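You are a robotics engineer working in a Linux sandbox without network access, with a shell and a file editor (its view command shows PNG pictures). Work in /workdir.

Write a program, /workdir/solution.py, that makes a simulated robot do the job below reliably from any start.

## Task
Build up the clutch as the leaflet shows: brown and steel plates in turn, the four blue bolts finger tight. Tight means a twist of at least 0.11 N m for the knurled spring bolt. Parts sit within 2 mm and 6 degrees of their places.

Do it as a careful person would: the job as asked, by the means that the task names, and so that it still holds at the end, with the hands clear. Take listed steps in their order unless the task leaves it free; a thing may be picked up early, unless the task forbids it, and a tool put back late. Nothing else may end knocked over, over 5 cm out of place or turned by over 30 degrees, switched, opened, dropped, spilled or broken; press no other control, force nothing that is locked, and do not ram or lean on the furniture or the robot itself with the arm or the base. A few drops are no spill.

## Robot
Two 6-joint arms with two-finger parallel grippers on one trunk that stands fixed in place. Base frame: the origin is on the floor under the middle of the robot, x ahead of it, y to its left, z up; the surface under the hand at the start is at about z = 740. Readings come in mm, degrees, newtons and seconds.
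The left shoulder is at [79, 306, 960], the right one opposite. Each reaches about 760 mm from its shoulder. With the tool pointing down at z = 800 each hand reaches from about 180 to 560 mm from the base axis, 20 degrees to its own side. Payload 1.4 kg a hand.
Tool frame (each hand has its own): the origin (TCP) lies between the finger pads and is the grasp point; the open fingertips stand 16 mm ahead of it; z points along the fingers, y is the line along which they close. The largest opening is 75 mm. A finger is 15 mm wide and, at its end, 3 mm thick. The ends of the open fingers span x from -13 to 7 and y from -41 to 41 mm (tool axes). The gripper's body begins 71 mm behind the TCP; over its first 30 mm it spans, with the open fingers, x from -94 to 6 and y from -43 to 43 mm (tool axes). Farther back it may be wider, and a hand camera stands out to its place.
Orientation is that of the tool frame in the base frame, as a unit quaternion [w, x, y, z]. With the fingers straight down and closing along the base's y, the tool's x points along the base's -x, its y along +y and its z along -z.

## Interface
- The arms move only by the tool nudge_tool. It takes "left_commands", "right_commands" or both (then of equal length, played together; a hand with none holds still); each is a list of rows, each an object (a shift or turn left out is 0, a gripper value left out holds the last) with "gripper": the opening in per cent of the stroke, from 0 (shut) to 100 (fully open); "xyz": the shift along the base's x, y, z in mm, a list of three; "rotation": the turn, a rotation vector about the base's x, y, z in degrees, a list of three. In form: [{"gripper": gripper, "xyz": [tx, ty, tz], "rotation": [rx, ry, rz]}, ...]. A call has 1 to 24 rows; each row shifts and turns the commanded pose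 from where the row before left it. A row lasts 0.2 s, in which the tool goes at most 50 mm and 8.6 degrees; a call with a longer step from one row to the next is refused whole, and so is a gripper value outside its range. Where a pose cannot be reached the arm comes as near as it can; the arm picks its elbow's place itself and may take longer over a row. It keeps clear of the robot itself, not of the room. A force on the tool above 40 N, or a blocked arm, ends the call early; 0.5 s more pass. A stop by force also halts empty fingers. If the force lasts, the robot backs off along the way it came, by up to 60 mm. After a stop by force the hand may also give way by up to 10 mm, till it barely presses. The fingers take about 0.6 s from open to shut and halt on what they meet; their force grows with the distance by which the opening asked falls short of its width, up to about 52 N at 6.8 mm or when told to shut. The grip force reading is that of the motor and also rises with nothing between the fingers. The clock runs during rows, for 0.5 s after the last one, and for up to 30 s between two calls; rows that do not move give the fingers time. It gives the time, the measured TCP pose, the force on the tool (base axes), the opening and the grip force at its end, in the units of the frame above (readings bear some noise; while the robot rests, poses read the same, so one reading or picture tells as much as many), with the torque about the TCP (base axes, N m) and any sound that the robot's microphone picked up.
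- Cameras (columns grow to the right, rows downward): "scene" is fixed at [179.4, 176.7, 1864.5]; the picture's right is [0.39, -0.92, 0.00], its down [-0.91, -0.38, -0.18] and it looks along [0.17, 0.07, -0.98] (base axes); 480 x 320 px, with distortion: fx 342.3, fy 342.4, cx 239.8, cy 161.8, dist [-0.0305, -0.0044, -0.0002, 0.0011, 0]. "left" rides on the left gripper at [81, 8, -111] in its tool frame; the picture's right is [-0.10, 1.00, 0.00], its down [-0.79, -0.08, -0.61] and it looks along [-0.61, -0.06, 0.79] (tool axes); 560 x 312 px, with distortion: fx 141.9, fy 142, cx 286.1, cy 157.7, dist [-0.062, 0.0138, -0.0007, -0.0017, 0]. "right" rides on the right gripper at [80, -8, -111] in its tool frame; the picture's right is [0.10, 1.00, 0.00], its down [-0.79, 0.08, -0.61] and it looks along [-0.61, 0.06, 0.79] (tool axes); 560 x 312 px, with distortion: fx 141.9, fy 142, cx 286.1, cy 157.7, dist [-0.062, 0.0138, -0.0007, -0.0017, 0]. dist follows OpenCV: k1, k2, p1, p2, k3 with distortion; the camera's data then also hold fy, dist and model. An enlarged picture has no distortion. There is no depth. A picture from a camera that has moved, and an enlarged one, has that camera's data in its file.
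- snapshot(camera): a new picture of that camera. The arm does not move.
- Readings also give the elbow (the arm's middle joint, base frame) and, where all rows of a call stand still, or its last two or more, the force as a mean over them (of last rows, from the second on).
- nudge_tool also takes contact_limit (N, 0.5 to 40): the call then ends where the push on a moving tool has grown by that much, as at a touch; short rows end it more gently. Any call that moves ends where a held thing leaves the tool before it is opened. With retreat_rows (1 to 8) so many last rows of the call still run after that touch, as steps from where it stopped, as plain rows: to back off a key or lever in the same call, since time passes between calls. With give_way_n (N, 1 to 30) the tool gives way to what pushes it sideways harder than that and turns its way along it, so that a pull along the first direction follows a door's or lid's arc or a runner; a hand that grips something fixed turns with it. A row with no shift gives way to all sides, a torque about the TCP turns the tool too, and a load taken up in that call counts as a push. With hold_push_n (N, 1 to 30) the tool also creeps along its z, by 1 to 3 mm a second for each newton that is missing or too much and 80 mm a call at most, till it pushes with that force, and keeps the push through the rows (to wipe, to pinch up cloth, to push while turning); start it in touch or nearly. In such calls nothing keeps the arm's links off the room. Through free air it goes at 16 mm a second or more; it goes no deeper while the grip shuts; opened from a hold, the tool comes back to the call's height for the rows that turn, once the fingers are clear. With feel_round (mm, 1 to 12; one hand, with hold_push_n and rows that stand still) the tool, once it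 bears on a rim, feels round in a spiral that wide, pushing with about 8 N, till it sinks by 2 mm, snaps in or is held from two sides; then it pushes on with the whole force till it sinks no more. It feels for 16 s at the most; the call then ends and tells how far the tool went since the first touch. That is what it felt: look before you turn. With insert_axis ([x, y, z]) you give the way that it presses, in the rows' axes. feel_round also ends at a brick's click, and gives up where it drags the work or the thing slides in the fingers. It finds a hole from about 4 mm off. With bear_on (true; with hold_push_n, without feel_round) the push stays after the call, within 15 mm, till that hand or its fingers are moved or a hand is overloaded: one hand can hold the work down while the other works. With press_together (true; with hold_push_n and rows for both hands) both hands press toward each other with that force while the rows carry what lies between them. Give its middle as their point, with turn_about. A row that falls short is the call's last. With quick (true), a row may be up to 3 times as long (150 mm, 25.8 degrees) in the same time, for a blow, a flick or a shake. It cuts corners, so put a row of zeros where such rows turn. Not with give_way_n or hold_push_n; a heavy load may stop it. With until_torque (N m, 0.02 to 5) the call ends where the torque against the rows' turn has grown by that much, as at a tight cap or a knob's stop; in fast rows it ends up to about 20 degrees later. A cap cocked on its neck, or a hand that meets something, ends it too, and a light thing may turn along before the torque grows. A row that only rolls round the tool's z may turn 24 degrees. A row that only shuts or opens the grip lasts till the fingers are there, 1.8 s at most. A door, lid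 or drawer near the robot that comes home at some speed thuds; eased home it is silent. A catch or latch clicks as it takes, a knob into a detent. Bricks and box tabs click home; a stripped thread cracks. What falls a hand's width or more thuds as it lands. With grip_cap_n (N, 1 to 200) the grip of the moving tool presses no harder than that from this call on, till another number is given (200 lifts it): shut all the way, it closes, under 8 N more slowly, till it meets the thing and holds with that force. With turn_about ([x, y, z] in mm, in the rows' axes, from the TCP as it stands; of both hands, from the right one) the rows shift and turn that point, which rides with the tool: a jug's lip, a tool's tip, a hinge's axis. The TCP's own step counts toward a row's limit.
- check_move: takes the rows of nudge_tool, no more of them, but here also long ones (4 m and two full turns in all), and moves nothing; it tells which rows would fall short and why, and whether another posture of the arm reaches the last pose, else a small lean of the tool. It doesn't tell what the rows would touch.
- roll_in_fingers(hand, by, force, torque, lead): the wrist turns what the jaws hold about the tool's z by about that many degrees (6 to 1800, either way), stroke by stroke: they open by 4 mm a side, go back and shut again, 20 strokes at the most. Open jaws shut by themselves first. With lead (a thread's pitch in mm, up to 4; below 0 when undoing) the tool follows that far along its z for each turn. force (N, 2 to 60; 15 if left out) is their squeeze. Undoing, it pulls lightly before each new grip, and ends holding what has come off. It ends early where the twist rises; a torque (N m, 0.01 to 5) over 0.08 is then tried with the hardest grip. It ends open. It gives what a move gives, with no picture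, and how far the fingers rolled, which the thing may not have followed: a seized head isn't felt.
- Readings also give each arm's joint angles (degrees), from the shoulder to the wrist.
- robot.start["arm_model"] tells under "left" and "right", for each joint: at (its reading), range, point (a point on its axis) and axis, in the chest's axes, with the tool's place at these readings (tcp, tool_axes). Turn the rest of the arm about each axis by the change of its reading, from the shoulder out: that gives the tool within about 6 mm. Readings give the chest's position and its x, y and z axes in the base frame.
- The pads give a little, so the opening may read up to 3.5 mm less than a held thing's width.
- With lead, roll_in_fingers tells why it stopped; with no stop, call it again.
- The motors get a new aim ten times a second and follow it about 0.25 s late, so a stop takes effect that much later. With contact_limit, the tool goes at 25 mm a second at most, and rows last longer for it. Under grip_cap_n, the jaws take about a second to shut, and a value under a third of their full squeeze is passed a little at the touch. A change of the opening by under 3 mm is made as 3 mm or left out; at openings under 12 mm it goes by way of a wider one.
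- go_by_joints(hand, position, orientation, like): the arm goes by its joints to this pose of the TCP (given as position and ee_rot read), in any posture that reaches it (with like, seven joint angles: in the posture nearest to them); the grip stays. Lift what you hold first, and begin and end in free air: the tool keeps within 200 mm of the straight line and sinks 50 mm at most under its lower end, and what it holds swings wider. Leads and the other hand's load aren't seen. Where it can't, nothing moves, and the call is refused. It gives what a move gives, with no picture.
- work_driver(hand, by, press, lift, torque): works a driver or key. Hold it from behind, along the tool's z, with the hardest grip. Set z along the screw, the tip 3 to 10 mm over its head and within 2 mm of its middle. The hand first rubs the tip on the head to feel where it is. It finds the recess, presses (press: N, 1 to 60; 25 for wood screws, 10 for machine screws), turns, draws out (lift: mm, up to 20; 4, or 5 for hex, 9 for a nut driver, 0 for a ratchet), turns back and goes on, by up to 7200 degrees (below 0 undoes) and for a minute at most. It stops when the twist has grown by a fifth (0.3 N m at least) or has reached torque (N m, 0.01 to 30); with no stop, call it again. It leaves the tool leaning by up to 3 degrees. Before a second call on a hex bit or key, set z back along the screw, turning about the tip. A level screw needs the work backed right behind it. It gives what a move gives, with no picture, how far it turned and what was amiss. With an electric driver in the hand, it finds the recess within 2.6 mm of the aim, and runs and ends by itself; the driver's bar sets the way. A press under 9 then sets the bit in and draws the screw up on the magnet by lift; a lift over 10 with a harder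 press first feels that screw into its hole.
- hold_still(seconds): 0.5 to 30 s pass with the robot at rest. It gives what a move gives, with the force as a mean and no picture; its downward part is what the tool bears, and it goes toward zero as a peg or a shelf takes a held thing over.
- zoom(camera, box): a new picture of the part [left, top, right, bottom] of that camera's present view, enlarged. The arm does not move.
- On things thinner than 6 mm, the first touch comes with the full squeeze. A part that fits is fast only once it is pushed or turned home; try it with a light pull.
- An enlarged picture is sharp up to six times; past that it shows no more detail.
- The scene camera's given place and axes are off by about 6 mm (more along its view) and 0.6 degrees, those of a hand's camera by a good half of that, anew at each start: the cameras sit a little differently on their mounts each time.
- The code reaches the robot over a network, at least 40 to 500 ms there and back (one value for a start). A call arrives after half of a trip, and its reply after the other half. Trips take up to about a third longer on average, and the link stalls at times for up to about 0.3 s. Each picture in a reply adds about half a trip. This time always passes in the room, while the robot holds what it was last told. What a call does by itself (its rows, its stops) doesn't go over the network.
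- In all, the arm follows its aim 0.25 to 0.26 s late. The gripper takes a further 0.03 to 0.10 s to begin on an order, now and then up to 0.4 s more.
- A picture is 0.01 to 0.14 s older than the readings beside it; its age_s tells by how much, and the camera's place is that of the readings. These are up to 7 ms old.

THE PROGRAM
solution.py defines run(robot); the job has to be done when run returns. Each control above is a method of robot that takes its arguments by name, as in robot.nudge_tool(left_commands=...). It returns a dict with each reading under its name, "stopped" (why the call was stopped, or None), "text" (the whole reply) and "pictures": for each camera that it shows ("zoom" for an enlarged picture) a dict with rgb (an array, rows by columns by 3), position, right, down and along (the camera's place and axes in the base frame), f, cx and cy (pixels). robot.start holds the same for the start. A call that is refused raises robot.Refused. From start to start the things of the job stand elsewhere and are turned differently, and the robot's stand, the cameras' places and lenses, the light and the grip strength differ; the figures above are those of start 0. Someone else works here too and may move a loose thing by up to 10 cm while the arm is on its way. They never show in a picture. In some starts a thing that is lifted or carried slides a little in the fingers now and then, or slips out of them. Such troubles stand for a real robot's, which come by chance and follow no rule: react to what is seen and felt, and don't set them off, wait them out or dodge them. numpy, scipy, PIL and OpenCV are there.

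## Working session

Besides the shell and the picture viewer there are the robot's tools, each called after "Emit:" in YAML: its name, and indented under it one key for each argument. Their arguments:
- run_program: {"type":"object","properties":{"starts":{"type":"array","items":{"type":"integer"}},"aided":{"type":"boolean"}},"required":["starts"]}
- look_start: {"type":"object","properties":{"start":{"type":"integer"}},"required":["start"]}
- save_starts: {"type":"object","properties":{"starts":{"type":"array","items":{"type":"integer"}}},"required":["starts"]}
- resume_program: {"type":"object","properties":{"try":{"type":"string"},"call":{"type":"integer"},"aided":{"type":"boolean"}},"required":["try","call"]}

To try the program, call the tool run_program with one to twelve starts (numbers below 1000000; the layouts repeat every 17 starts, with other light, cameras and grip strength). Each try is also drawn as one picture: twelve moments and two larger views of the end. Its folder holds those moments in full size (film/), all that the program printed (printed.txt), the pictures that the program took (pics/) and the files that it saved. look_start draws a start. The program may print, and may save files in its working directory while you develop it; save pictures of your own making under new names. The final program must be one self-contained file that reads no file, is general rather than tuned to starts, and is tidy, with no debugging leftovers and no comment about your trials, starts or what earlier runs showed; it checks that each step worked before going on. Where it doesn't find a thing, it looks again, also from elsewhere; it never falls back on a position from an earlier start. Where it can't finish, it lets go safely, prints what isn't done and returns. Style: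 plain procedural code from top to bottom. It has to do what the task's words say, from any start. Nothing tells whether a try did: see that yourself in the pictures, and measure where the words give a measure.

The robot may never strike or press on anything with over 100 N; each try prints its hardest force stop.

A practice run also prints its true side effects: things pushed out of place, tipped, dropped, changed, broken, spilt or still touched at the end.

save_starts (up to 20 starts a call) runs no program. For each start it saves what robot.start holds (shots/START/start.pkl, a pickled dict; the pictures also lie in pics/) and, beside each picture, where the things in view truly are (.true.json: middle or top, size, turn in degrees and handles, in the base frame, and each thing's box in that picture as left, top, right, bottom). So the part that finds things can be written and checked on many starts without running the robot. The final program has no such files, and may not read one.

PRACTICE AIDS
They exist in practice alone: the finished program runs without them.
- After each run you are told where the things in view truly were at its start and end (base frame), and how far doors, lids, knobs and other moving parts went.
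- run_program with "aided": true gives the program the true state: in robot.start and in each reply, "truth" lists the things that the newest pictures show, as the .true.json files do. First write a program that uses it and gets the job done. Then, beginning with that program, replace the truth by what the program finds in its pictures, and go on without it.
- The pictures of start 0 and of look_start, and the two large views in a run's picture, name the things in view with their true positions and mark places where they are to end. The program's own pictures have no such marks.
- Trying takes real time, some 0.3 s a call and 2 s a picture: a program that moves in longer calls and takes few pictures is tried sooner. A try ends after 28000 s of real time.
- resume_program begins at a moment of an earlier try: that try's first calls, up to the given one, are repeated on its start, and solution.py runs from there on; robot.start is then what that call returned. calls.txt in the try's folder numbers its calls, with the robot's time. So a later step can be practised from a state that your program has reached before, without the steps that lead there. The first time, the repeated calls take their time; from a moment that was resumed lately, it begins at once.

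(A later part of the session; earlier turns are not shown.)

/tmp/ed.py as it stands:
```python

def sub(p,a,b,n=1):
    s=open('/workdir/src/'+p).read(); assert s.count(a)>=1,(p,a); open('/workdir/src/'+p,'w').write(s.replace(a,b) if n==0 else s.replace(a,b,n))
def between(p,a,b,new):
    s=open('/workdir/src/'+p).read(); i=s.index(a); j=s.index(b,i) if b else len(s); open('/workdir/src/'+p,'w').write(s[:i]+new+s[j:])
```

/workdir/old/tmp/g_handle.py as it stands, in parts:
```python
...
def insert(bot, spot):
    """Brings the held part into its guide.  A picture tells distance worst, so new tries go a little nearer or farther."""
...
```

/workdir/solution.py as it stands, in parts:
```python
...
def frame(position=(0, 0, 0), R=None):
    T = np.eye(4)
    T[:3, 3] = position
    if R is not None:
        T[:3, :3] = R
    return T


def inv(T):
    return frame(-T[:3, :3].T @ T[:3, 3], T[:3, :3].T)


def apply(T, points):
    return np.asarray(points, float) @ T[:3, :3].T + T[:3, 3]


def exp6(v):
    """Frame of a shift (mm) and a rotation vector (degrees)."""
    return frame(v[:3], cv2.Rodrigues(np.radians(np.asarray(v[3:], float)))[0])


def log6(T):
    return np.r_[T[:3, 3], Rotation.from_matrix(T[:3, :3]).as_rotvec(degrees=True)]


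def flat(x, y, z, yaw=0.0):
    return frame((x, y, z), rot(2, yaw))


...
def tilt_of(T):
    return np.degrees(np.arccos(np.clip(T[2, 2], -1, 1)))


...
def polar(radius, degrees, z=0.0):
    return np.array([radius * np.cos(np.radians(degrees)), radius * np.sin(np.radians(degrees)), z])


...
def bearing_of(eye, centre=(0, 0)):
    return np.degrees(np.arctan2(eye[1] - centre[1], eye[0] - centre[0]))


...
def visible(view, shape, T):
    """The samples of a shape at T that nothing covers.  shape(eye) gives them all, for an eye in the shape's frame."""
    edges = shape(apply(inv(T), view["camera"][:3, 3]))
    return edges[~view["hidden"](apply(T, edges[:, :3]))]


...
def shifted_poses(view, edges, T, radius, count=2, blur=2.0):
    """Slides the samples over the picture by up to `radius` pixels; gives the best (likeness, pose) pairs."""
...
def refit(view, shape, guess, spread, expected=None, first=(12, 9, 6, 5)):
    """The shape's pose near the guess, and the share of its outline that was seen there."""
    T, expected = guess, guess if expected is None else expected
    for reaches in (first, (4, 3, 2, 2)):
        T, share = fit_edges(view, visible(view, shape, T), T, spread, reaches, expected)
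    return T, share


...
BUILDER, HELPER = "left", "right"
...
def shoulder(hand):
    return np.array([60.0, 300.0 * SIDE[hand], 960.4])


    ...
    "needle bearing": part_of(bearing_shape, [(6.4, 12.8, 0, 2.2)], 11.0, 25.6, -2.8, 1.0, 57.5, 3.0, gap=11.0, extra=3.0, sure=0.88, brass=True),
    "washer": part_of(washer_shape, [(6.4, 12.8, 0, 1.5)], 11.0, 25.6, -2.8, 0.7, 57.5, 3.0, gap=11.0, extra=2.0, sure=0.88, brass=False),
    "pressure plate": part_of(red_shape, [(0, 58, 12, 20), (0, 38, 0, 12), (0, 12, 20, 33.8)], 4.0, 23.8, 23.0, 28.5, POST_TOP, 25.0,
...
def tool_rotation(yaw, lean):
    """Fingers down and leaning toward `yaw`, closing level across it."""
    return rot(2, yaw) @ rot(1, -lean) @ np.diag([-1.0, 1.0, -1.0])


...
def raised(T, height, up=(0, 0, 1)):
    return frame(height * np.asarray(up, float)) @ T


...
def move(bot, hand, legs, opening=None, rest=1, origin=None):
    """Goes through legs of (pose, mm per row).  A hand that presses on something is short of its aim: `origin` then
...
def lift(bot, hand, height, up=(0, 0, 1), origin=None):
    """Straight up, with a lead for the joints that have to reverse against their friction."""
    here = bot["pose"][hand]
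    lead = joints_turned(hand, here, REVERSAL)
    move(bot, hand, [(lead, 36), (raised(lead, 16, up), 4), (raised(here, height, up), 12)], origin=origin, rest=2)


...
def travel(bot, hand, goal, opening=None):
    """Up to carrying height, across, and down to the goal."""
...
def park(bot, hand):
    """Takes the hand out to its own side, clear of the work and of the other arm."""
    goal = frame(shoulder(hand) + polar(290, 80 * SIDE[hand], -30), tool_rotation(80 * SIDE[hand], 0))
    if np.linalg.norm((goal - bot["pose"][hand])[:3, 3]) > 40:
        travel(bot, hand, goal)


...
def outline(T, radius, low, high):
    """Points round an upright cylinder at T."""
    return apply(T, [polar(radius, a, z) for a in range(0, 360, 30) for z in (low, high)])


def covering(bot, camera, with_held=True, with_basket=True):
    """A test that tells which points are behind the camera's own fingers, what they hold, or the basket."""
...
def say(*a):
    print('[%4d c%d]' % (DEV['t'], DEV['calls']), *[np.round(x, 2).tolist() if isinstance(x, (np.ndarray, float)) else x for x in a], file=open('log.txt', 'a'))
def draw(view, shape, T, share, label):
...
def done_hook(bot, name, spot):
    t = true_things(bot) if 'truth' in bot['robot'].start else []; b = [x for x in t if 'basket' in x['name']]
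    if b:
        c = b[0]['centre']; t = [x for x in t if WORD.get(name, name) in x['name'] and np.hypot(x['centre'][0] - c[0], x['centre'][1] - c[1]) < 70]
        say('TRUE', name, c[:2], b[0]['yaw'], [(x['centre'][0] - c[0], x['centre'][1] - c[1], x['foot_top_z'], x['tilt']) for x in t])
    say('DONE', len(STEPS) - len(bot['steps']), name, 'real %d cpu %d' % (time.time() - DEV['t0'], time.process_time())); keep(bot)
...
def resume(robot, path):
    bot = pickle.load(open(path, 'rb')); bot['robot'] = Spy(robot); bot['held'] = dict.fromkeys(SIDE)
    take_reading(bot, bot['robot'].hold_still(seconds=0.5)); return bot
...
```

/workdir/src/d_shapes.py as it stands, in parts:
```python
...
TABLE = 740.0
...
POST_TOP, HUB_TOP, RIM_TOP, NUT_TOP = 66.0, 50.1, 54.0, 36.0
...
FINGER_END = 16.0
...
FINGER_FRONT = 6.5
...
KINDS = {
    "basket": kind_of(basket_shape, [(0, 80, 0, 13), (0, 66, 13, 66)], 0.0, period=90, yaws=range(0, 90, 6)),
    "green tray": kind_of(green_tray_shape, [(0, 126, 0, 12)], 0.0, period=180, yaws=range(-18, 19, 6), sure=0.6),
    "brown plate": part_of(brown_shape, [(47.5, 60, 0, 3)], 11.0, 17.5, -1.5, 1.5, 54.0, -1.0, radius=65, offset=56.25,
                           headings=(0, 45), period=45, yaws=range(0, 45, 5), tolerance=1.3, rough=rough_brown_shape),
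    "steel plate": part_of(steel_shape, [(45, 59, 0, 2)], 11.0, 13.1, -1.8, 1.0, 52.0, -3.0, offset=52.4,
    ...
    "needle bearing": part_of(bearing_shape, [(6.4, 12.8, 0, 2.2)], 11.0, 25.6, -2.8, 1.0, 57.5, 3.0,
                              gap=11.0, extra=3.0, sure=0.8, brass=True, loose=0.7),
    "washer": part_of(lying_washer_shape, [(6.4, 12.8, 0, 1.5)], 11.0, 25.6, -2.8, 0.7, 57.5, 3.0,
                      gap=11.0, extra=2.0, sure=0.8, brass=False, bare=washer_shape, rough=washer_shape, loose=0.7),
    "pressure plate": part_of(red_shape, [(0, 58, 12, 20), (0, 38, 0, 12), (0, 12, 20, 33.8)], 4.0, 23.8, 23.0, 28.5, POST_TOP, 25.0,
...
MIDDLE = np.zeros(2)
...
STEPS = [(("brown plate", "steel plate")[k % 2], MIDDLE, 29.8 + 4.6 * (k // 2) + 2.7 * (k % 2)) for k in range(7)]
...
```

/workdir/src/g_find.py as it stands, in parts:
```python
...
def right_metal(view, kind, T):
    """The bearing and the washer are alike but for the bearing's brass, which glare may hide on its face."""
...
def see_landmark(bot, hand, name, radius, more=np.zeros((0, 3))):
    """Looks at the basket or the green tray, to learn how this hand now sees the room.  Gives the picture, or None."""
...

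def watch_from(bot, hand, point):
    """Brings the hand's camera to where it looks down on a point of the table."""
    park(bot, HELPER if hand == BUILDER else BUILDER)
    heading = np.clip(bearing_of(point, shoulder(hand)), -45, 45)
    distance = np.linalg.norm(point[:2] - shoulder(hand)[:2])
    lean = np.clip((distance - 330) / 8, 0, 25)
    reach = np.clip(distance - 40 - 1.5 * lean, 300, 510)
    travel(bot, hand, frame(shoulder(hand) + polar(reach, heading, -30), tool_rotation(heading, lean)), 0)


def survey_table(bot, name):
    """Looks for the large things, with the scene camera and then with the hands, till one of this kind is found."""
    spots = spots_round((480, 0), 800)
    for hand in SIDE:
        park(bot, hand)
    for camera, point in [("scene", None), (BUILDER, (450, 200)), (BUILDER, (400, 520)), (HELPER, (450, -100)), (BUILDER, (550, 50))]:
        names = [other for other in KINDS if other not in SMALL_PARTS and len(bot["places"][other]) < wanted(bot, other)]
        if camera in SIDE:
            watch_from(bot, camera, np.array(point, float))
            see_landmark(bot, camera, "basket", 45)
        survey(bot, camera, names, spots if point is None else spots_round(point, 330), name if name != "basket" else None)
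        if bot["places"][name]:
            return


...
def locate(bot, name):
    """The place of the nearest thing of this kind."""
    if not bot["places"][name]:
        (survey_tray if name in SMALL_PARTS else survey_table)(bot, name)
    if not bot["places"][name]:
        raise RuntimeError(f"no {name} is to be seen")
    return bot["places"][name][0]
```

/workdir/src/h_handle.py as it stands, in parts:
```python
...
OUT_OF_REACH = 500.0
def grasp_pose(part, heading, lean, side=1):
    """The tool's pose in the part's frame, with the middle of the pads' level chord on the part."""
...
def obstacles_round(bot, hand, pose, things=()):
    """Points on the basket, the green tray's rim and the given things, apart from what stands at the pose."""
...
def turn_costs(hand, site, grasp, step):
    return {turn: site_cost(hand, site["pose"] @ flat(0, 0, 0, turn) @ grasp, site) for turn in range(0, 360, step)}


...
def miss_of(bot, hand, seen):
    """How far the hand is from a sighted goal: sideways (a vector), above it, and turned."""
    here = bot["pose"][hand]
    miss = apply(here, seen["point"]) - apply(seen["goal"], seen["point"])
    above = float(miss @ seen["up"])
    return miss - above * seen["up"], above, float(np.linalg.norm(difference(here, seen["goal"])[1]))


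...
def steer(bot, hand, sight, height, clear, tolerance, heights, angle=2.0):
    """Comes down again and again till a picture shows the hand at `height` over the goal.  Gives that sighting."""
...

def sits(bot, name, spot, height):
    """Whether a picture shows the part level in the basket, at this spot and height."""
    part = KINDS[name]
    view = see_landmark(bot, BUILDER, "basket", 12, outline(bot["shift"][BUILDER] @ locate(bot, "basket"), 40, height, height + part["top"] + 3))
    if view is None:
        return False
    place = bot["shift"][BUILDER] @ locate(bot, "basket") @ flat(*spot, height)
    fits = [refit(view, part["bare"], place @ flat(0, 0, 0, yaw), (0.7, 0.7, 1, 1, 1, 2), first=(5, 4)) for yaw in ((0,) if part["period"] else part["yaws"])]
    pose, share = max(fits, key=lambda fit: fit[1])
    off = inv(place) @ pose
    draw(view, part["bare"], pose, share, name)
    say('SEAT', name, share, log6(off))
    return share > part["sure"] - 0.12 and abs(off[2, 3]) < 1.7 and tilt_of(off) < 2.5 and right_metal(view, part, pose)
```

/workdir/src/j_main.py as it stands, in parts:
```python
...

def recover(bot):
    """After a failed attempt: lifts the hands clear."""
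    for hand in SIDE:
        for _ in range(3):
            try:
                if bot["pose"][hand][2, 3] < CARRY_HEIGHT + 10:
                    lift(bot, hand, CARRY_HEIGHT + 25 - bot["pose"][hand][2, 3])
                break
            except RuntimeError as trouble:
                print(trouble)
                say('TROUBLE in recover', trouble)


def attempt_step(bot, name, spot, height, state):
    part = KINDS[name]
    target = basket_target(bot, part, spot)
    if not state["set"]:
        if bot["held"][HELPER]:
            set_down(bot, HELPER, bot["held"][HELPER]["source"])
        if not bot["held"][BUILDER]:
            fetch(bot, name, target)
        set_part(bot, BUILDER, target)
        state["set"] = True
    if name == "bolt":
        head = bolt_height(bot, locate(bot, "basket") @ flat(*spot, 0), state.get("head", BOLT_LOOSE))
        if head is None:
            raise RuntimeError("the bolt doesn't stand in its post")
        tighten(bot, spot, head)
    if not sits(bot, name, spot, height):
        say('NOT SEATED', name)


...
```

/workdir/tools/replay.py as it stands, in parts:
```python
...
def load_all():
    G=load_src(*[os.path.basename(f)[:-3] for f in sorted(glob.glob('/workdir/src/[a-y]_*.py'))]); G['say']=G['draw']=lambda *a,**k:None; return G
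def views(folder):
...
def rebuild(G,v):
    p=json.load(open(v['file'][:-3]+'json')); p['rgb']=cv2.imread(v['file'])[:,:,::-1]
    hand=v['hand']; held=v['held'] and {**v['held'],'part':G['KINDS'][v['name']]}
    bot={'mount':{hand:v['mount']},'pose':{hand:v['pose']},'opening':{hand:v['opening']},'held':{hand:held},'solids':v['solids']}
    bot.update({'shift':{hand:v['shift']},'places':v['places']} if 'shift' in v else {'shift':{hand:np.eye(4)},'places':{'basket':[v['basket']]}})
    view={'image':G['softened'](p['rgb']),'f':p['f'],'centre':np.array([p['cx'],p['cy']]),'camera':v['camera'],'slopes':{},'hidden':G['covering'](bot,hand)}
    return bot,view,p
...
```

```bash
cd /workdir; python3 - <<'E'
exec(open('/tmp/ed.py').read())
sub('d_shapes.py','sure=0.8, brass=True','sure=0.86, brass=True')
sub('d_shapes.py','sure=0.8, brass=False','sure=0.88, brass=False')
between('h_handle.py','def sits(',None,'')
s=open('/workdir/src/h_handle.py').read().rstrip()+'\n'; open('/workdir/src/h_handle.py','w').write(s)
open('/workdir/src/ha_seat.py','w').write('''

# ---------------------------------------------------------------- checking that a part sits

def tipped(direction, angle):
    """A turn that raises the side toward `direction`."""
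    return exp6(np.r_[0, 0, 0, polar(angle, direction - 90)])


def see_seat(bot, name, spot, height):
    """A picture of the basket from the builder's hand, and the part's seat in it."""
    part, basket = KINDS[name], locate(bot, "basket")
    more = outline(bot["shift"][BUILDER] @ basket, 40, height, height + part["top"] + 12)
    view = see_landmark(bot, BUILDER, "basket", 12, more) or see_landmark(bot, BUILDER, "basket", 45, more)
    if view is None:
        raise RuntimeError("the basket is lost from sight")
    return view, bot["shift"][BUILDER] @ basket @ flat(*spot, height)


def sits(view, name, seat):
    """Whether the picture shows the part level on its seat."""
    part = KINDS[name]
    fits = [refit(view, part["bare"], seat @ flat(0, 0, 0, yaw), (0.7, 0.7, 1, 1, 1, 2), first=(5, 4)) for yaw in ((0,) if part["period"] else part["yaws"])]
    pose, share = max(fits, key=lambda fit: fit[1])
    off = inv(seat) @ pose
    draw(view, part["bare"], pose, share, name)
    say('SEAT', name, share, log6(off))
    return share > part["sure"] - 0.12 and abs(off[2, 3]) < 1.7 and tilt_of(off) < 2.5 and right_metal(view, part, pose)


def hang_of(view, name, seat):
    """The pose, in its seat's frame, of a part that hangs on its guide; None if the picture shows no such part."""
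    part = KINDS[name]
    room = max(8.0, part["mouth"] + 2 - (seat[2, 3] - TABLE))
    steepest = 12 if part["radius"] > 30 else 36 if part["top"] < 5 else 9
    guesses = [seat @ flat(0, 0, lift) @ tipped(direction, angle) for lift in np.linspace(2, room, int(room / 5) + 2)
               for angle in np.linspace(0, steepest, 4) for direction in range(0, 360 if angle else 1, 45)]
    found = [pair for T in guesses for pair in shifted_poses(view, visible(view, part["bare"], T), T, 12, 1)]
    fits = [refit(view, part["bare"], T, (2, 2, 4, 5, 5, 3), first=(9, 6, 5)) for _, T in sorted(found, key=lambda pair: -pair[0])[:12]]
    pose, share = max(fits, key=lambda fit: fit[1], default=(seat, 0.0))
    draw(view, part["bare"], pose, share, name)
    say('HANG', name, share, log6(inv(seat) @ pose))
    return inv(seat) @ pose if share > part["sure"] - 0.15 and right_metal(view, part, pose) else None


def press_home(bot, name, spot, height, hang):
    """Presses with the shut fingertips on the high side of a part that hangs."""
    part, hand = KINDS[name], BUILDER
    seat = locate(bot, "basket") @ flat(*spot, height)
    high = bearing_of(-hang[:3, 2])
    tips = {"tip": 0.0, "touch": 0.05, "offset": 0.0}
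    _, inner, outer, _, top = max(part["solids"], key=lambda solid: solid[2])
    radius = 0.0 if outer < 5 else max(outer - 7, (inner + outer) / 2 + 0.5, 0.8 * outer)
    options = []
    for aside in range(-180, 180, 15):
        point = apply(hang, hang[:3, :3].T @ polar(radius, high + aside) + [0, 0, top])
        pose = bot["shift"][hand] @ seat @ flat(*point[:2], max(top, point[2] - 8))
        site = {"pose": pose, "obstacles": obstacles_round(bot, hand, pose), "opening": 0.0, "rails": False, "shift": bot["shift"][hand], "screens": []}
        lower = radius * np.sin(np.radians(tilt_of(hang))) * (1 - np.cos(np.radians(aside)))
        for lean in range(8, 53, 8) if lower < 0.3 * radius * np.sin(np.radians(tilt_of(hang))) + 0.5 else ():
            options += [(cost + lean + 40 * lower, lean, turn, tuple(point)) for turn, cost in turn_costs(hand, site, grasp_pose(tips, 0, lean), 15).items()]
    cost, lean, turn, point = min(options)
    say('tamp', cost, lean, turn, np.array(point), high, tilt_of(hang))
    if cost > OUT_OF_REACH:
        raise RuntimeError(f"the {name} hangs out of reach")
    touch = seat @ frame(point) @ grasp_pose(tips, turn, lean)
    over = max(12.0, POST_TOP + 4 - height - point[2])
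    travel(bot, hand, raised(bot["shift"][hand] @ touch, over + 15), 0)

    def sight():
        see_seat(bot, name, spot, height)
        return {"goal": bot["shift"][hand] @ touch, "up": bot["shift"][hand][:3, 2], "point": [FINGER_FRONT, 0, FINGER_END]}

    seen = steer(bot, hand, sight, 4.0, over, 1.4, (-2.5, 2.5))
    sent, depth = bot["pose"][hand], -miss_of(bot, hand, seen)[1]
    while depth < min(point[2] - top + 5, 20) and (bot["pose"][hand] - sent)[2, 3] < 7:
        lower = raised(sent, -4, seen["up"])
        move(bot, hand, [(lower, 2)], origin=sent)
        sent, depth = lower, depth + 4
        say('   press', depth, (bot["pose"][hand] - sent)[:3, 3], bot['reply'][hand + '_wrist_force'])
    lift(bot, hand, 60, seen["up"], sent)


def settle(bot, name, spot, height):
    """Sees to it that the part that was let go sits.  Tells whether it does."""
    for attempt in range(5):
        view, seat = see_seat(bot, name, spot, height)
        if sits(view, name, seat):
            return True
        hang = hang_of(view, name, seat)
        if hang is None or (abs(hang[2, 3]) < 1.7 and tilt_of(hang) < 2.5):
            watch_from(bot, BUILDER, seat[:2, 3] + [(0, 0), (0, 90), (0, -90)][attempt % 3], 60)
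        else:
            press_home(bot, name, spot, height, hang)
    return False
''')
between('g_find.py','def watch_from','def survey_table','''def watch_from(bot, hand, point, lower=0.0):
    """Brings the hand's camera to where it looks down on a point of the table."""
    park(bot, HELPER if hand == BUILDER else BUILDER)
    heading = np.clip(bearing_of(point, shoulder(hand)), -45, 45)
    distance = np.linalg.norm(point[:2] - shoulder(hand)[:2])
    lean = np.clip((distance - 330) / 8, 0, 25)
    reach = np.clip(distance - 40 - 1.5 * lean, 300, 510)
    travel(bot, hand, frame(shoulder(hand) + polar(reach, heading, -30 - lower), tool_rotation(heading, lean)), 0)


''')
sub('j_main.py','''    if not sits(bot, name, spot, height):
        say''','''    if not settle(bot, name, spot, height):
        say''')
sub('j_main.py','''                recover(bot)
        else:
            say('GAVE UP', name)
            break
''','''                recover(bot)
                if 'to be seen' in str(trouble) and attempt: break
        else:
            say('GAVE UP', name)
            if bot['held'][BUILDER]: break
''')
E
cat build.sh; sed -i 's/src\/\[a-y\]_\*.py/$(ls src\/[a-y]*_*.py | LC_ALL=C sort)/' build.sh; sed -i "s/src\/\[a-y\]_\*.py/src\/[a-y]*_*.py/" tools/replay.py
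cat > /tmp/t1.py <<'E'
def run(robot):
    try:
        bot = resume(robot, '/workdir/runs/026_start5/bot127.pkl'); bot.update({'last shift': {}, 'mistaken': []})
        bot['steps'] = STEPS[3:]; bot['solids'] = bot['solids'][:-1]
        say(settle(bot, *bot['steps'][0])); done_hook(bot, 'steel plate', MIDDLE)
    except Exception: say('CRASH', traceback.format_exc()); raise
E
./build.sh /tmp/t1.py; grep -n "^# ------" solution.py; sed -n 120,130p runs/026_start5/calls.txt
cat > /tmp/r10.py <<'E'
import sys; sys.path.insert(0,'/workdir/tools')
from replay import *
G=load_all(); globals().update(G); G['say']=print
V=views('runs/026_start5'); i=[k for k,v in enumerate(V) if v['call']==126][0]; bot,view,p=rebuild(G,V[i]); bot['shift']['left']=V[i+1]['shift']; view['hidden']=covering(bot,'left')
t0=time.time(); h=hang_of(view,'steel plate',V[i+1]['shift']@V[i]['places']['basket'][0]@flat(0,0,STEPS[3][2])); print(time.time()-t0,tilt_of(h))
E
python3 /tmp/r10.py
```

```text
#!/bin/bash
# usage: build.sh extra files...  (concatenates src/[a-y]_*.py, dev hooks and the given files into solution.py)
cd /workdir; cat src/[a-y]_*.py src/z_dev.py "$@" > solution.py; python3 -c "import ast;ast.parse(open('solution.py').read())"
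6:# ---------------------------------------------------------------- geometry
62:# ---------------------------------------------------------------- fitting shapes to pictures
309:# ---------------------------------------------------------------- the arm's kinematics
351:# ---------------------------------------------------------------- the parts' shapes (mm)
529:# ---------------------------------------------------------------- the parts and how they are held
577:# ---------------------------------------------------------------- moving the arms
730:# ---------------------------------------------------------------- taking pictures
820:# ---------------------------------------------------------------- finding things on the table
994:# ---------------------------------------------------------------- choosing a grip
1088:# ---------------------------------------------------------------- steering by pictures
1132:# ---------------------------------------------------------------- picking
1236:# ---------------------------------------------------------------- setting parts down
1345:# ---------------------------------------------------------------- checking that a part sits
1440:# ---------------------------------------------------------------- turning the bolts
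1548:# ---------------------------------------------------------------- the job
120 164.5 s nudge_tool
121 164.7 s zoom
122 166.2 s nudge_tool
123 166.4 s zoom
124 167.9 s nudge_tool
125 170.8 s nudge_tool
126 170.9 s zoom
127 171.3 s snapshot
128 176.0 s nudge_tool
129 176.2 s zoom
130 179.2 s nudge_tool
HANG steel plate 0.8592814371257484 [-1.10629158 -2.22230162 11.25766225  7.13368711 -8.48852149 -1.82576854]
1.1785683631896973 11.087562706386151
```

Emit:
resume_program:
  try: "026_start5"
  call: 127
  aided: true

```text
start 5: the program ran to its end; ended at 199 s after 18 calls; force stops 0; side effects: none; picture: runs/027_start5/film.png
truly, at the start (base frame, mm): clutch basket on its stand middle [491.0, 241.0, 773.0], turned -81.0 degrees; brown friction plate middle [458.0, 602.0, 752.0], turned -67.0 degrees; steel drive plate middle [477.0, -3.0, 752.0], turned -90.0 degrees; brown friction plate middle [458.0, 448.0, 752.0], turned -67.0 degrees; steel drive plate middle [323.0, -3.0, 752.0], turned -90.0 degrees; brown friction plate middle [304.0, 601.0, 752.0], turned -67.0 degrees; steel drive plate middle [323.0, -157.0, 752.0], turned -90.0 degrees; brown friction plate middle [304.0, 447.0, 752.0], turned -67.0 degrees; clutch push rod middle [267.0, 296.0, 762.0], turned -96.0 degrees; clutch pusher middle [261.0, 244.0, 754.0], turned -96.0 degrees; needle thrust bearing middle [256.0, 192.0, 752.0], turned -96.0 degrees; thrust washer middle [251.0, 141.0, 752.0], turned -96.0 degrees; red pressure plate middle [516.0, -150.0, 761.0], turned 105.0 degrees; clutch spring middle [354.0, 287.0, 759.0], turned -96.0 degrees; clutch spring middle [349.0, 235.0, 759.0], turned -96.0 degrees; clutch spring middle [344.0, 184.0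, 759.0], turned -96.0 degrees
truly, at the end (base frame, mm): clutch basket on its stand middle [491.0, 241.0, 773.0], turned -81.0 degrees; brown friction plate middle [458.0, 602.0, 752.0], turned -67.0 degrees; steel drive plate middle [491.0, 241.0, 778.0], turned -80.0 degrees; brown friction plate middle [491.0, 241.0, 776.0], turned -81.0 degrees; steel drive plate middle [491.0, 241.0, 774.0], turned -81.0 degrees; brown friction plate middle [304.0, 601.0, 752.0], turned -67.0 degrees; steel drive plate middle [323.0, -157.0, 752.0], turned -90.0 degrees; brown friction plate middle [491.0, 241.0, 771.0], turned -126.0 degrees; clutch pusher middle [261.0, 244.0, 754.0], turned -96.0 degrees; needle thrust bearing middle [256.0, 192.0, 752.0], turned -96.0 degrees; thrust washer middle [251.0, 141.0, 752.0], turned -96.0 degrees; red pressure plate middle [516.0, -150.0, 761.0], turned 105.0 degrees; clutch spring middle [354.0, 287.0, 759.0], turned -96.0 degrees; clutch spring middle [349.0, 235.0, 759.0], turned -96.0 degrees; clutch spring middle [344.0, 184.0, 759.0], turned -96.0 degrees; knurled spring bolt middle [310.0, 291.0, 757.0], turned -96.0 degrees
```

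```bash
cd /workdir; ls; cat build.sh; wc -l src/*; ls runs | tail -20
```

```text
build.sh
explore_lib.py
old
pics
runs
shots
solution.py
src
start0
tools
#!/bin/bash
# usage: build.sh extra files...  (concatenates $(ls src/[a-y]*_*.py | LC_ALL=C sort), dev hooks and the given files into solution.py)
cd /workdir; cat $(ls src/[a-y]*_*.py | LC_ALL=C sort) src/z_dev.py "$@" > solution.py; python3 -c "import ast;ast.parse(open('solution.py').read())"
   59 src/a_geom.py
  247 src/b_edges.py
   42 src/c_arm.py
  226 src/d_shapes.py
  153 src/e_motion.py
   90 src/f_look.py
  174 src/g_find.py
  351 src/h_handle.py
   95 src/ha_seat.py
  108 src/i_bolts.py
   79 src/j_main.py
   57 src/z_dev.py
 1681 total
023_start2
024_start0
024_start16
024_start2
025_start0
025_start10
025_start12
025_start13
025_start14
025_start16
025_start3
025_start4
025_start7
025_start8
025_start9
026_start0
026_start16
026_start5
026_start6
027_start5
```

```bash
cd /workdir; cat src/a_geom* src/b_edges*
```

```text
import numpy as np
import cv2
from scipy.spatial.transform import Rotation


# ---------------------------------------------------------------- geometry

def rot(axis, degrees):
    """Rotation matrix about the x, y or z axis (0, 1, 2)."""
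    c, s = np.cos(np.radians(degrees)), np.sin(np.radians(degrees))
    i, j = (axis + 1) % 3, (axis + 2) % 3
    R = np.eye(3)
    R[i, i], R[i, j], R[j, i], R[j, j] = c, -s, s, c
    return R


def frame(position=(0, 0, 0), R=None):
    T = np.eye(4)
    T[:3, 3] = position
    if R is not None:
        T[:3, :3] = R
    return T


def inv(T):
    return frame(-T[:3, :3].T @ T[:3, 3], T[:3, :3].T)


def apply(T, points):
    return np.asarray(points, float) @ T[:3, :3].T + T[:3, 3]


def exp6(v):
    """Frame of a shift (mm) and a rotation vector (degrees)."""
    return frame(v[:3], cv2.Rodrigues(np.radians(np.asarray(v[3:], float)))[0])


def log6(T):
    return np.r_[T[:3, 3], Rotation.from_matrix(T[:3, :3]).as_rotvec(degrees=True)]


def flat(x, y, z, yaw=0.0):
    return frame((x, y, z), rot(2, yaw))


def yaw_of(T):
    return np.degrees(np.arctan2(T[1, 0] - T[0, 1], T[0, 0] + T[1, 1]))


def tilt_of(T):
    return np.degrees(np.arccos(np.clip(T[2, 2], -1, 1)))


def wrap(angle, period=360.0):
    return (angle + period / 2) % period - period / 2


def polar(radius, degrees, z=0.0):
    return np.array([radius * np.cos(np.radians(degrees)), radius * np.sin(np.radians(degrees)), z])


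# ---------------------------------------------------------------- fitting shapes to pictures
# An edge sample is a row: point (3), tangent (3), colour weights (3).  The weighted colour is
# higher on the tangent's left as seen from outside; weights of zero accept any contrast.

LIGHT = np.array([1.0, 1.0, 1.0]) / 3
RED = np.array([1.0, -0.6, -0.4])
BLUE = np.array([-0.7, -0.3, 1.0])
NOT_GREEN = np.array([0.6, -1.0, 0.4])
BROWN = np.array([1.0, -1.4, 0.3])
GREEN = -NOT_GREEN
WARM = np.array([1.0, -0.2, -0.1])
PALE = np.array([0.0, 0.0, 1.0])
ANY = np.zeros(3)


def arc(radius, z, colour, centre=(0, 0), start=0.0, end=360.0, step=1.5):
    """Samples of a level arc; the colour is higher inside it."""
    count = max(2, int(np.radians(end - start) * radius / step))
    a = np.radians(start + (np.arange(count) + 0.5) / count * (end - start))
    c, s, zero = np.cos(a), np.sin(a), np.zeros(count)
    return np.c_[centre[0] + radius * c, centre[1] + radius * s, zero + z, -s, c, zero, np.tile(colour, (count, 1))]


def line(a, b, colour, step=1.5):
    a, b = np.asarray(a, float), np.asarray(b, float)
    length = np.linalg.norm(b - a)
    count = max(1, int(round(length / step)))
    along = (np.arange(count)[:, None] + 0.5) / count
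    return np.c_[a + along * (b - a), np.tile((b - a) / length, (count, 1)), np.tile(colour, (count, 1))]


def repeated(edges, count, first=0.0):
    """The samples, repeated evenly round the z axis."""
    turns = [rot(2, first + 360.0 * i / count).T for i in range(count)]
    return np.vstack([np.c_[edges[:, :3] @ R, edges[:, 3:6] @ R, edges[:, 6:]] for R in turns])


def bearing_of(eye, centre=(0, 0)):
    return np.degrees(np.arctan2(eye[1] - centre[1], eye[0] - centre[0]))


def flanks(radius, low, high, colour, eye, centre=(0, 0), step=1.0):
    """The two outline edges of an upright cylinder seen from the eye; the colour is higher inside."""
    middle = np.array([centre[0], centre[1], 0.0])
    half = np.degrees(np.arccos(min(1.0, radius / max(1e-6, np.hypot(*(eye[:2] - middle[:2]))))))
    a = bearing_of(eye, centre)
    return np.vstack([line(middle + polar(radius, a + half, low), middle + polar(radius, a + half, high), colour, step),
                      line(middle + polar(radius, a - half, high), middle + polar(radius, a - half, low), colour, step)])


def near_arc(radius, z, colour, eye, centre=(0, 0), half=70.0, step=1.0):
    a = bearing_of(eye, centre)
    return arc(radius, z, colour, centre, a - half, a + half, step)


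def far_arc(radius, z, colour, eye, centre=(0, 0), half=90.0, step=1.0):
    a = bearing_of(eye, centre) + 180
    return arc(radius, z, colour, centre, a - half, a + half, step)


def behind_tube(points, eye, outer, low, high, inner=0.0, centre=(0, 0)):
    """Which points are hidden from the eye by an upright tube or cylinder."""
    ray = eye - points
    start = points[:, :2] - centre
    rise = np.where(np.abs(ray[:, 2]) < 1e-6, 1e-6, ray[:, 2])
    t0, t1 = (low - points[:, 2]) / rise, (high - points[:, 2]) / rise
    first = np.maximum(np.minimum(t0, t1), 1.2 / np.linalg.norm(ray, axis=1))
    last = np.minimum(np.maximum(t0, t1), 1.0)
    nearest = np.clip(-(start * ray[:, :2]).sum(1) / np.maximum((ray[:, :2] ** 2).sum(1), 1e-9), first, last)
    least, at_first, at_last = [np.linalg.norm(start + t[:, None] * ray[:, :2], axis=1) for t in (nearest, first, last)]
    return (first < last) & (least < outer) & (np.maximum(at_first, at_last) > inner)


def behind_solids(points, eye, solids):
    """Which points are hidden from the eye by upright tubes, each (centre, inner, outer, low, high)."""
    covered = np.zeros(len(points), bool)
    for centre, inner, outer, low, high in solids:
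        covered |= behind_tube(points, eye, outer + 0.5, low, high, inner - 0.5, centre)
    return covered


# A view is an undistorted picture: its image, focal length, centre, the camera's pose, and a test for covered points.

def softened(rgb):
    return cv2.GaussianBlur(np.asarray(rgb, np.float32), (0, 0), 0.7)


def project(view, points):
    seen = apply(inv(view["camera"]), points)
    return seen[..., :2] / np.maximum(seen[..., 2:], 1.0) * view["f"] + view["centre"]


def ray_of(view, pixel):
    ray = view["camera"][:3, :3] @ np.r_[(pixel - view["centre"]) / view["f"], 1.0]
    return ray / np.linalg.norm(ray)


def sample(image, pixels):
    shape = pixels.shape[:-1]
    grid = pixels.reshape(shape[0], -1, 2).astype(np.float32)
    return cv2.remap(image, grid, None, cv2.INTER_LINEAR, borderMode=cv2.BORDER_REPLICATE).reshape(*shape, -1)


def in_picture(view, pixels, margin=3):
    height, width = view["image"].shape[:2]
    return (pixels > margin).all(-1) & (pixels[..., 0] < width - 1 - margin) & (pixels[..., 1] < height - 1 - margin)


def close_up(view, point, half, detail):
    """What lies within `half` mm of a point, as a camera turned toward it would show it with `detail` mm to a pixel."""
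    toward = apply(inv(view["camera"]), point)
    distance = np.linalg.norm(toward)
    R = Rotation.align_vectors([toward], [[0, 0, 1]])[0].as_matrix()
    size, fine = int(2 * half / detail), int(np.ceil(0.8 * detail * view["f"] / toward[2].clip(0.3 * distance)))
    lenses = [np.array([[f, 0, u], [0, f, v], [0, 0, 1]]) for f, (u, v) in
              ((view["f"], view["centre"]), (fine * distance / detail, [(size * fine - 1) / 2] * 2))]
    image = cv2.warpPerspective(view["image"], lenses[0] @ R @ np.linalg.inv(lenses[1]), (size * fine,) * 2,
                                flags=cv2.INTER_LINEAR | cv2.WARP_INVERSE_MAP, borderMode=cv2.BORDER_REPLICATE)
    return {"image": softened(cv2.resize(image, (size, size), interpolation=cv2.INTER_AREA)), "f": distance / detail,
            "centre": np.full(2, (size - 1) / 2), "camera": view["camera"] @ frame(R=R), "hidden": view["hidden"], "slopes": {}}


def visible(view, shape, T):
    """The samples of a shape at T that nothing covers.  shape(eye) gives them all, for an eye in the shape's frame."""
    edges = shape(apply(inv(T), view["camera"][:3, 3]))
    return edges[~view["hidden"](apply(T, edges[:, :3]))]


def edges_in_view(view, T, edges):
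    """The samples that fall into the picture, with their pixels and normals."""
    points = apply(T, edges[:, :3])
    pixels, depth = project(view, points), apply(inv(view["camera"]), points)[:, 2]
    tangent = project(view, points + 0.1 * edges[:, 3:6] @ T[:3, :3].T) - pixels
    length = np.linalg.norm(tangent, axis=1)
    keep = in_picture(view, pixels) & (depth > 20) & (length * depth > 0.02 * view["f"])
    tangent = tangent[keep] / length[keep, None]
    return edges[keep], pixels[keep], np.c_[tangent[:, 1], -tangent[:, 0]]


def match_edges(view, pixels, normals, colours, reach):
    """For each sample, the offset along its normal to the best edge within reach, and that edge's strength."""
    steps = np.arange(-np.ceil(reach) - 2, np.ceil(reach) + 3)
    along = np.c_[-normals[:, 1], normals[:, 0]]
    where = pixels[:, None] + steps[None, :, None] * normals[:, None]
    profile = sum(sample(view["image"], where + k * along[:, None]) for k in (-1.2, 0.0, 1.2)) / 3
    slope = (profile[:, 2:] - profile[:, :-2]) / 2
    signed = np.abs(colours).sum(1) > 0
    response = np.where(signed[:, None], (slope * colours[:, None]).sum(2), np.linalg.norm(slope, axis=2) / 1.7)
    before, at, after = response[:, :-2], response[:, 1:-1], response[:, 2:]
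    strength = at / (profile[:, 2:-2].mean(2) + 25)
    peak = (at >= before) & (at > after) & (strength > 0.008)
    rating = np.where(peak, np.sqrt(np.maximum(strength, 0)) * np.exp(-0.5 * (steps[2:-2] / (0.75 * reach)) ** 2), 0)
    rows, best = np.arange(len(pixels)), rating.argmax(1)
    b, m, a = before[rows, best], at[rows, best], after[rows, best]
    offset = steps[2:-2][best] + np.clip(0.5 * (b - a) / np.minimum(b - 2 * m + a, -1e-6), -0.5, 0.5)
    return offset, np.where(rating[rows, best] > 0, strength[rows, best], 0.0)


def fit_edges(view, edges, T, spread, reaches, expected):
    """Moves the pose T till the samples lie on the picture's edges, looking less far (in pixels) in each round.
    It is drawn toward `expected`, with `spread` as its standard deviations or its information matrix.
    Gives the pose and the share of samples that met an edge."""
    prior = np.diag(1.0 / np.asarray(spread, float) ** 2) if np.ndim(spread) == 1 else spread
    for reach in reaches:
        shown, pixels, normals = edges_in_view(view, T, edges)
        if len(shown) < 25:
            return T, 0.0
        offset, strength = match_edges(view, pixels, normals, shown[:, 6:], reach)
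        seen = inv(view["camera"]) @ T
        points = apply(seen, shown[:, :3])
        pull = (np.c_[normals, -(normals * points[:, :2]).sum(1) / points[:, 2]] * view["f"] / points[:, 2:]) @ seen[:3, :3]
        rows = np.c_[pull, np.radians(np.cross(shown[:, :3], pull))]
        drift, step = log6(inv(expected) @ T), np.zeros(6)
        for width in (1.2 * reach, 0.8 * reach, max(1.2, 0.5 * reach)):
            weight = np.minimum(strength / 0.03, 1.0) * np.maximum(0, 1 - ((offset - rows @ step) / width) ** 2) ** 2
            weight /= max(1.0, 0.5 * reach) ** 2
            step = np.linalg.solve(rows.T @ (rows * weight[:, None]) + prior, rows.T @ (weight * offset) - prior @ drift)
        T = T @ exp6(step)
    return T, float(((strength > 0) & (np.abs(offset - rows @ step) < np.maximum(1.0, 0.22 * view["f"] / points[:, 2]))).mean())


def slope_maps(view, colour, blur):
    """Softened and evened gradients of one colour weighting, kept with the view."""
    key = (tuple(colour), blur)
    if key not in view["slopes"]:
        weights = colour if colour.any() else LIGHT
        plain = cv2.GaussianBlur(view["image"] @ weights.astype(np.float32), (0, 0), blur)
        level = cv2.GaussianBlur(view["image"] @ LIGHT.astype(np.float32), (0, 0), 2 * blur) + 25
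        gx, gy = [cv2.Sobel(plain, cv2.CV_32F, *d, scale=blur / 8) / level for d in ((1, 0), (0, 1))]
        size = np.hypot(gx, gy) + 0.03
        view["slopes"][key] = (gx / size, gy / size)
    return view["slopes"][key]


def shifted_poses(view, edges, T, radius, count=2, blur=2.0):
    """Slides the samples over the picture by up to `radius` pixels; gives the best (likeness, pose) pairs."""
    edges, pixels, normals = edges_in_view(view, T, edges)
    if len(edges) < 25:
        return []
    pick = np.linspace(0, len(edges) - 1, min(len(edges), 220)).astype(int)
    step = max(1, int(round(blur)))
    radius = int(radius) // step * step
    likeness = np.zeros((2 * radius // step + 1,) * 2, np.float32)
    padded = {}
    for (u, v), (nx, ny), colour in zip(np.round(pixels[pick]).astype(int), normals[pick].tolist(), map(tuple, edges[pick, 6:])):
        if colour not in padded:
            padded[colour] = [np.pad(g, radius) for g in slope_maps(view, np.array(colour), blur)]
        gx, gy = [g[v:v + 2 * radius + 1:step, u:u + 2 * radius + 1:step] for g in padded[colour]]
        response = gx * nx + gy * ny
        likeness += response * np.abs(response) if any(colour) else 0.6 * response ** 2
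    peaks = np.argwhere(likeness >= cv2.dilate(likeness, np.ones((5, 5), np.uint8)))
    middle, eye = apply(T, edges[:, :3].mean(0)), view["camera"][:3, 3]
    poses = []
    for row, column in peaks[np.argsort(-likeness[tuple(peaks.T)])[:count]]:
        ray = ray_of(view, project(view, middle) + np.array([column, row]) * step - radius)
        poses.append((float(likeness[row, column]) / len(pick), frame(eye + ray * np.linalg.norm(middle - eye) - middle) @ T))
    return poses


def refit(view, shape, guess, spread, expected=None, first=(12, 9, 6, 5)):
    """The shape's pose near the guess, and the share of its outline that was seen there."""
    T, expected = guess, guess if expected is None else expected
    for reaches in (first, (4, 3, 2, 2)):
        T, share = fit_edges(view, visible(view, shape, T), T, spread, reaches, expected)
    return T, share


def search(view, shape, guess, spread, radius, yaws=(0,), enough=1.0, expected=None):
    """Like refit, for a shape that may be up to `radius` mm off the guess and turned by any of the yaws."""
    best, wide = refit(view, shape, guess, spread, expected), radius > 12
    for again in range(1 + wide):
        if best[1] >= enough:
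            break
        start = best[0] if again else guess
        sight = start[:3, 3] - view["camera"][:3, 3]
        distance = np.linalg.norm(sight)
        found = []
        for yaw in yaws:
            for farther in range(-10 - 10 * wide, 11 + 10 * wide, 10) if distance < 400 else (0,):
                T = frame(sight / distance * farther) @ start @ flat(0, 0, 0, yaw)
                found += shifted_poses(view, visible(view, shape, T), T, min(150, radius * view["f"] / distance))
        for _, T in sorted(found, key=lambda pair: -pair[0])[:4]:
            if best[1] < enough:
                best = max(best, refit(view, shape, T, spread, expected, (9, 6, 5) if wide else (6, 5)), key=lambda fit: fit[1])
    return best
```

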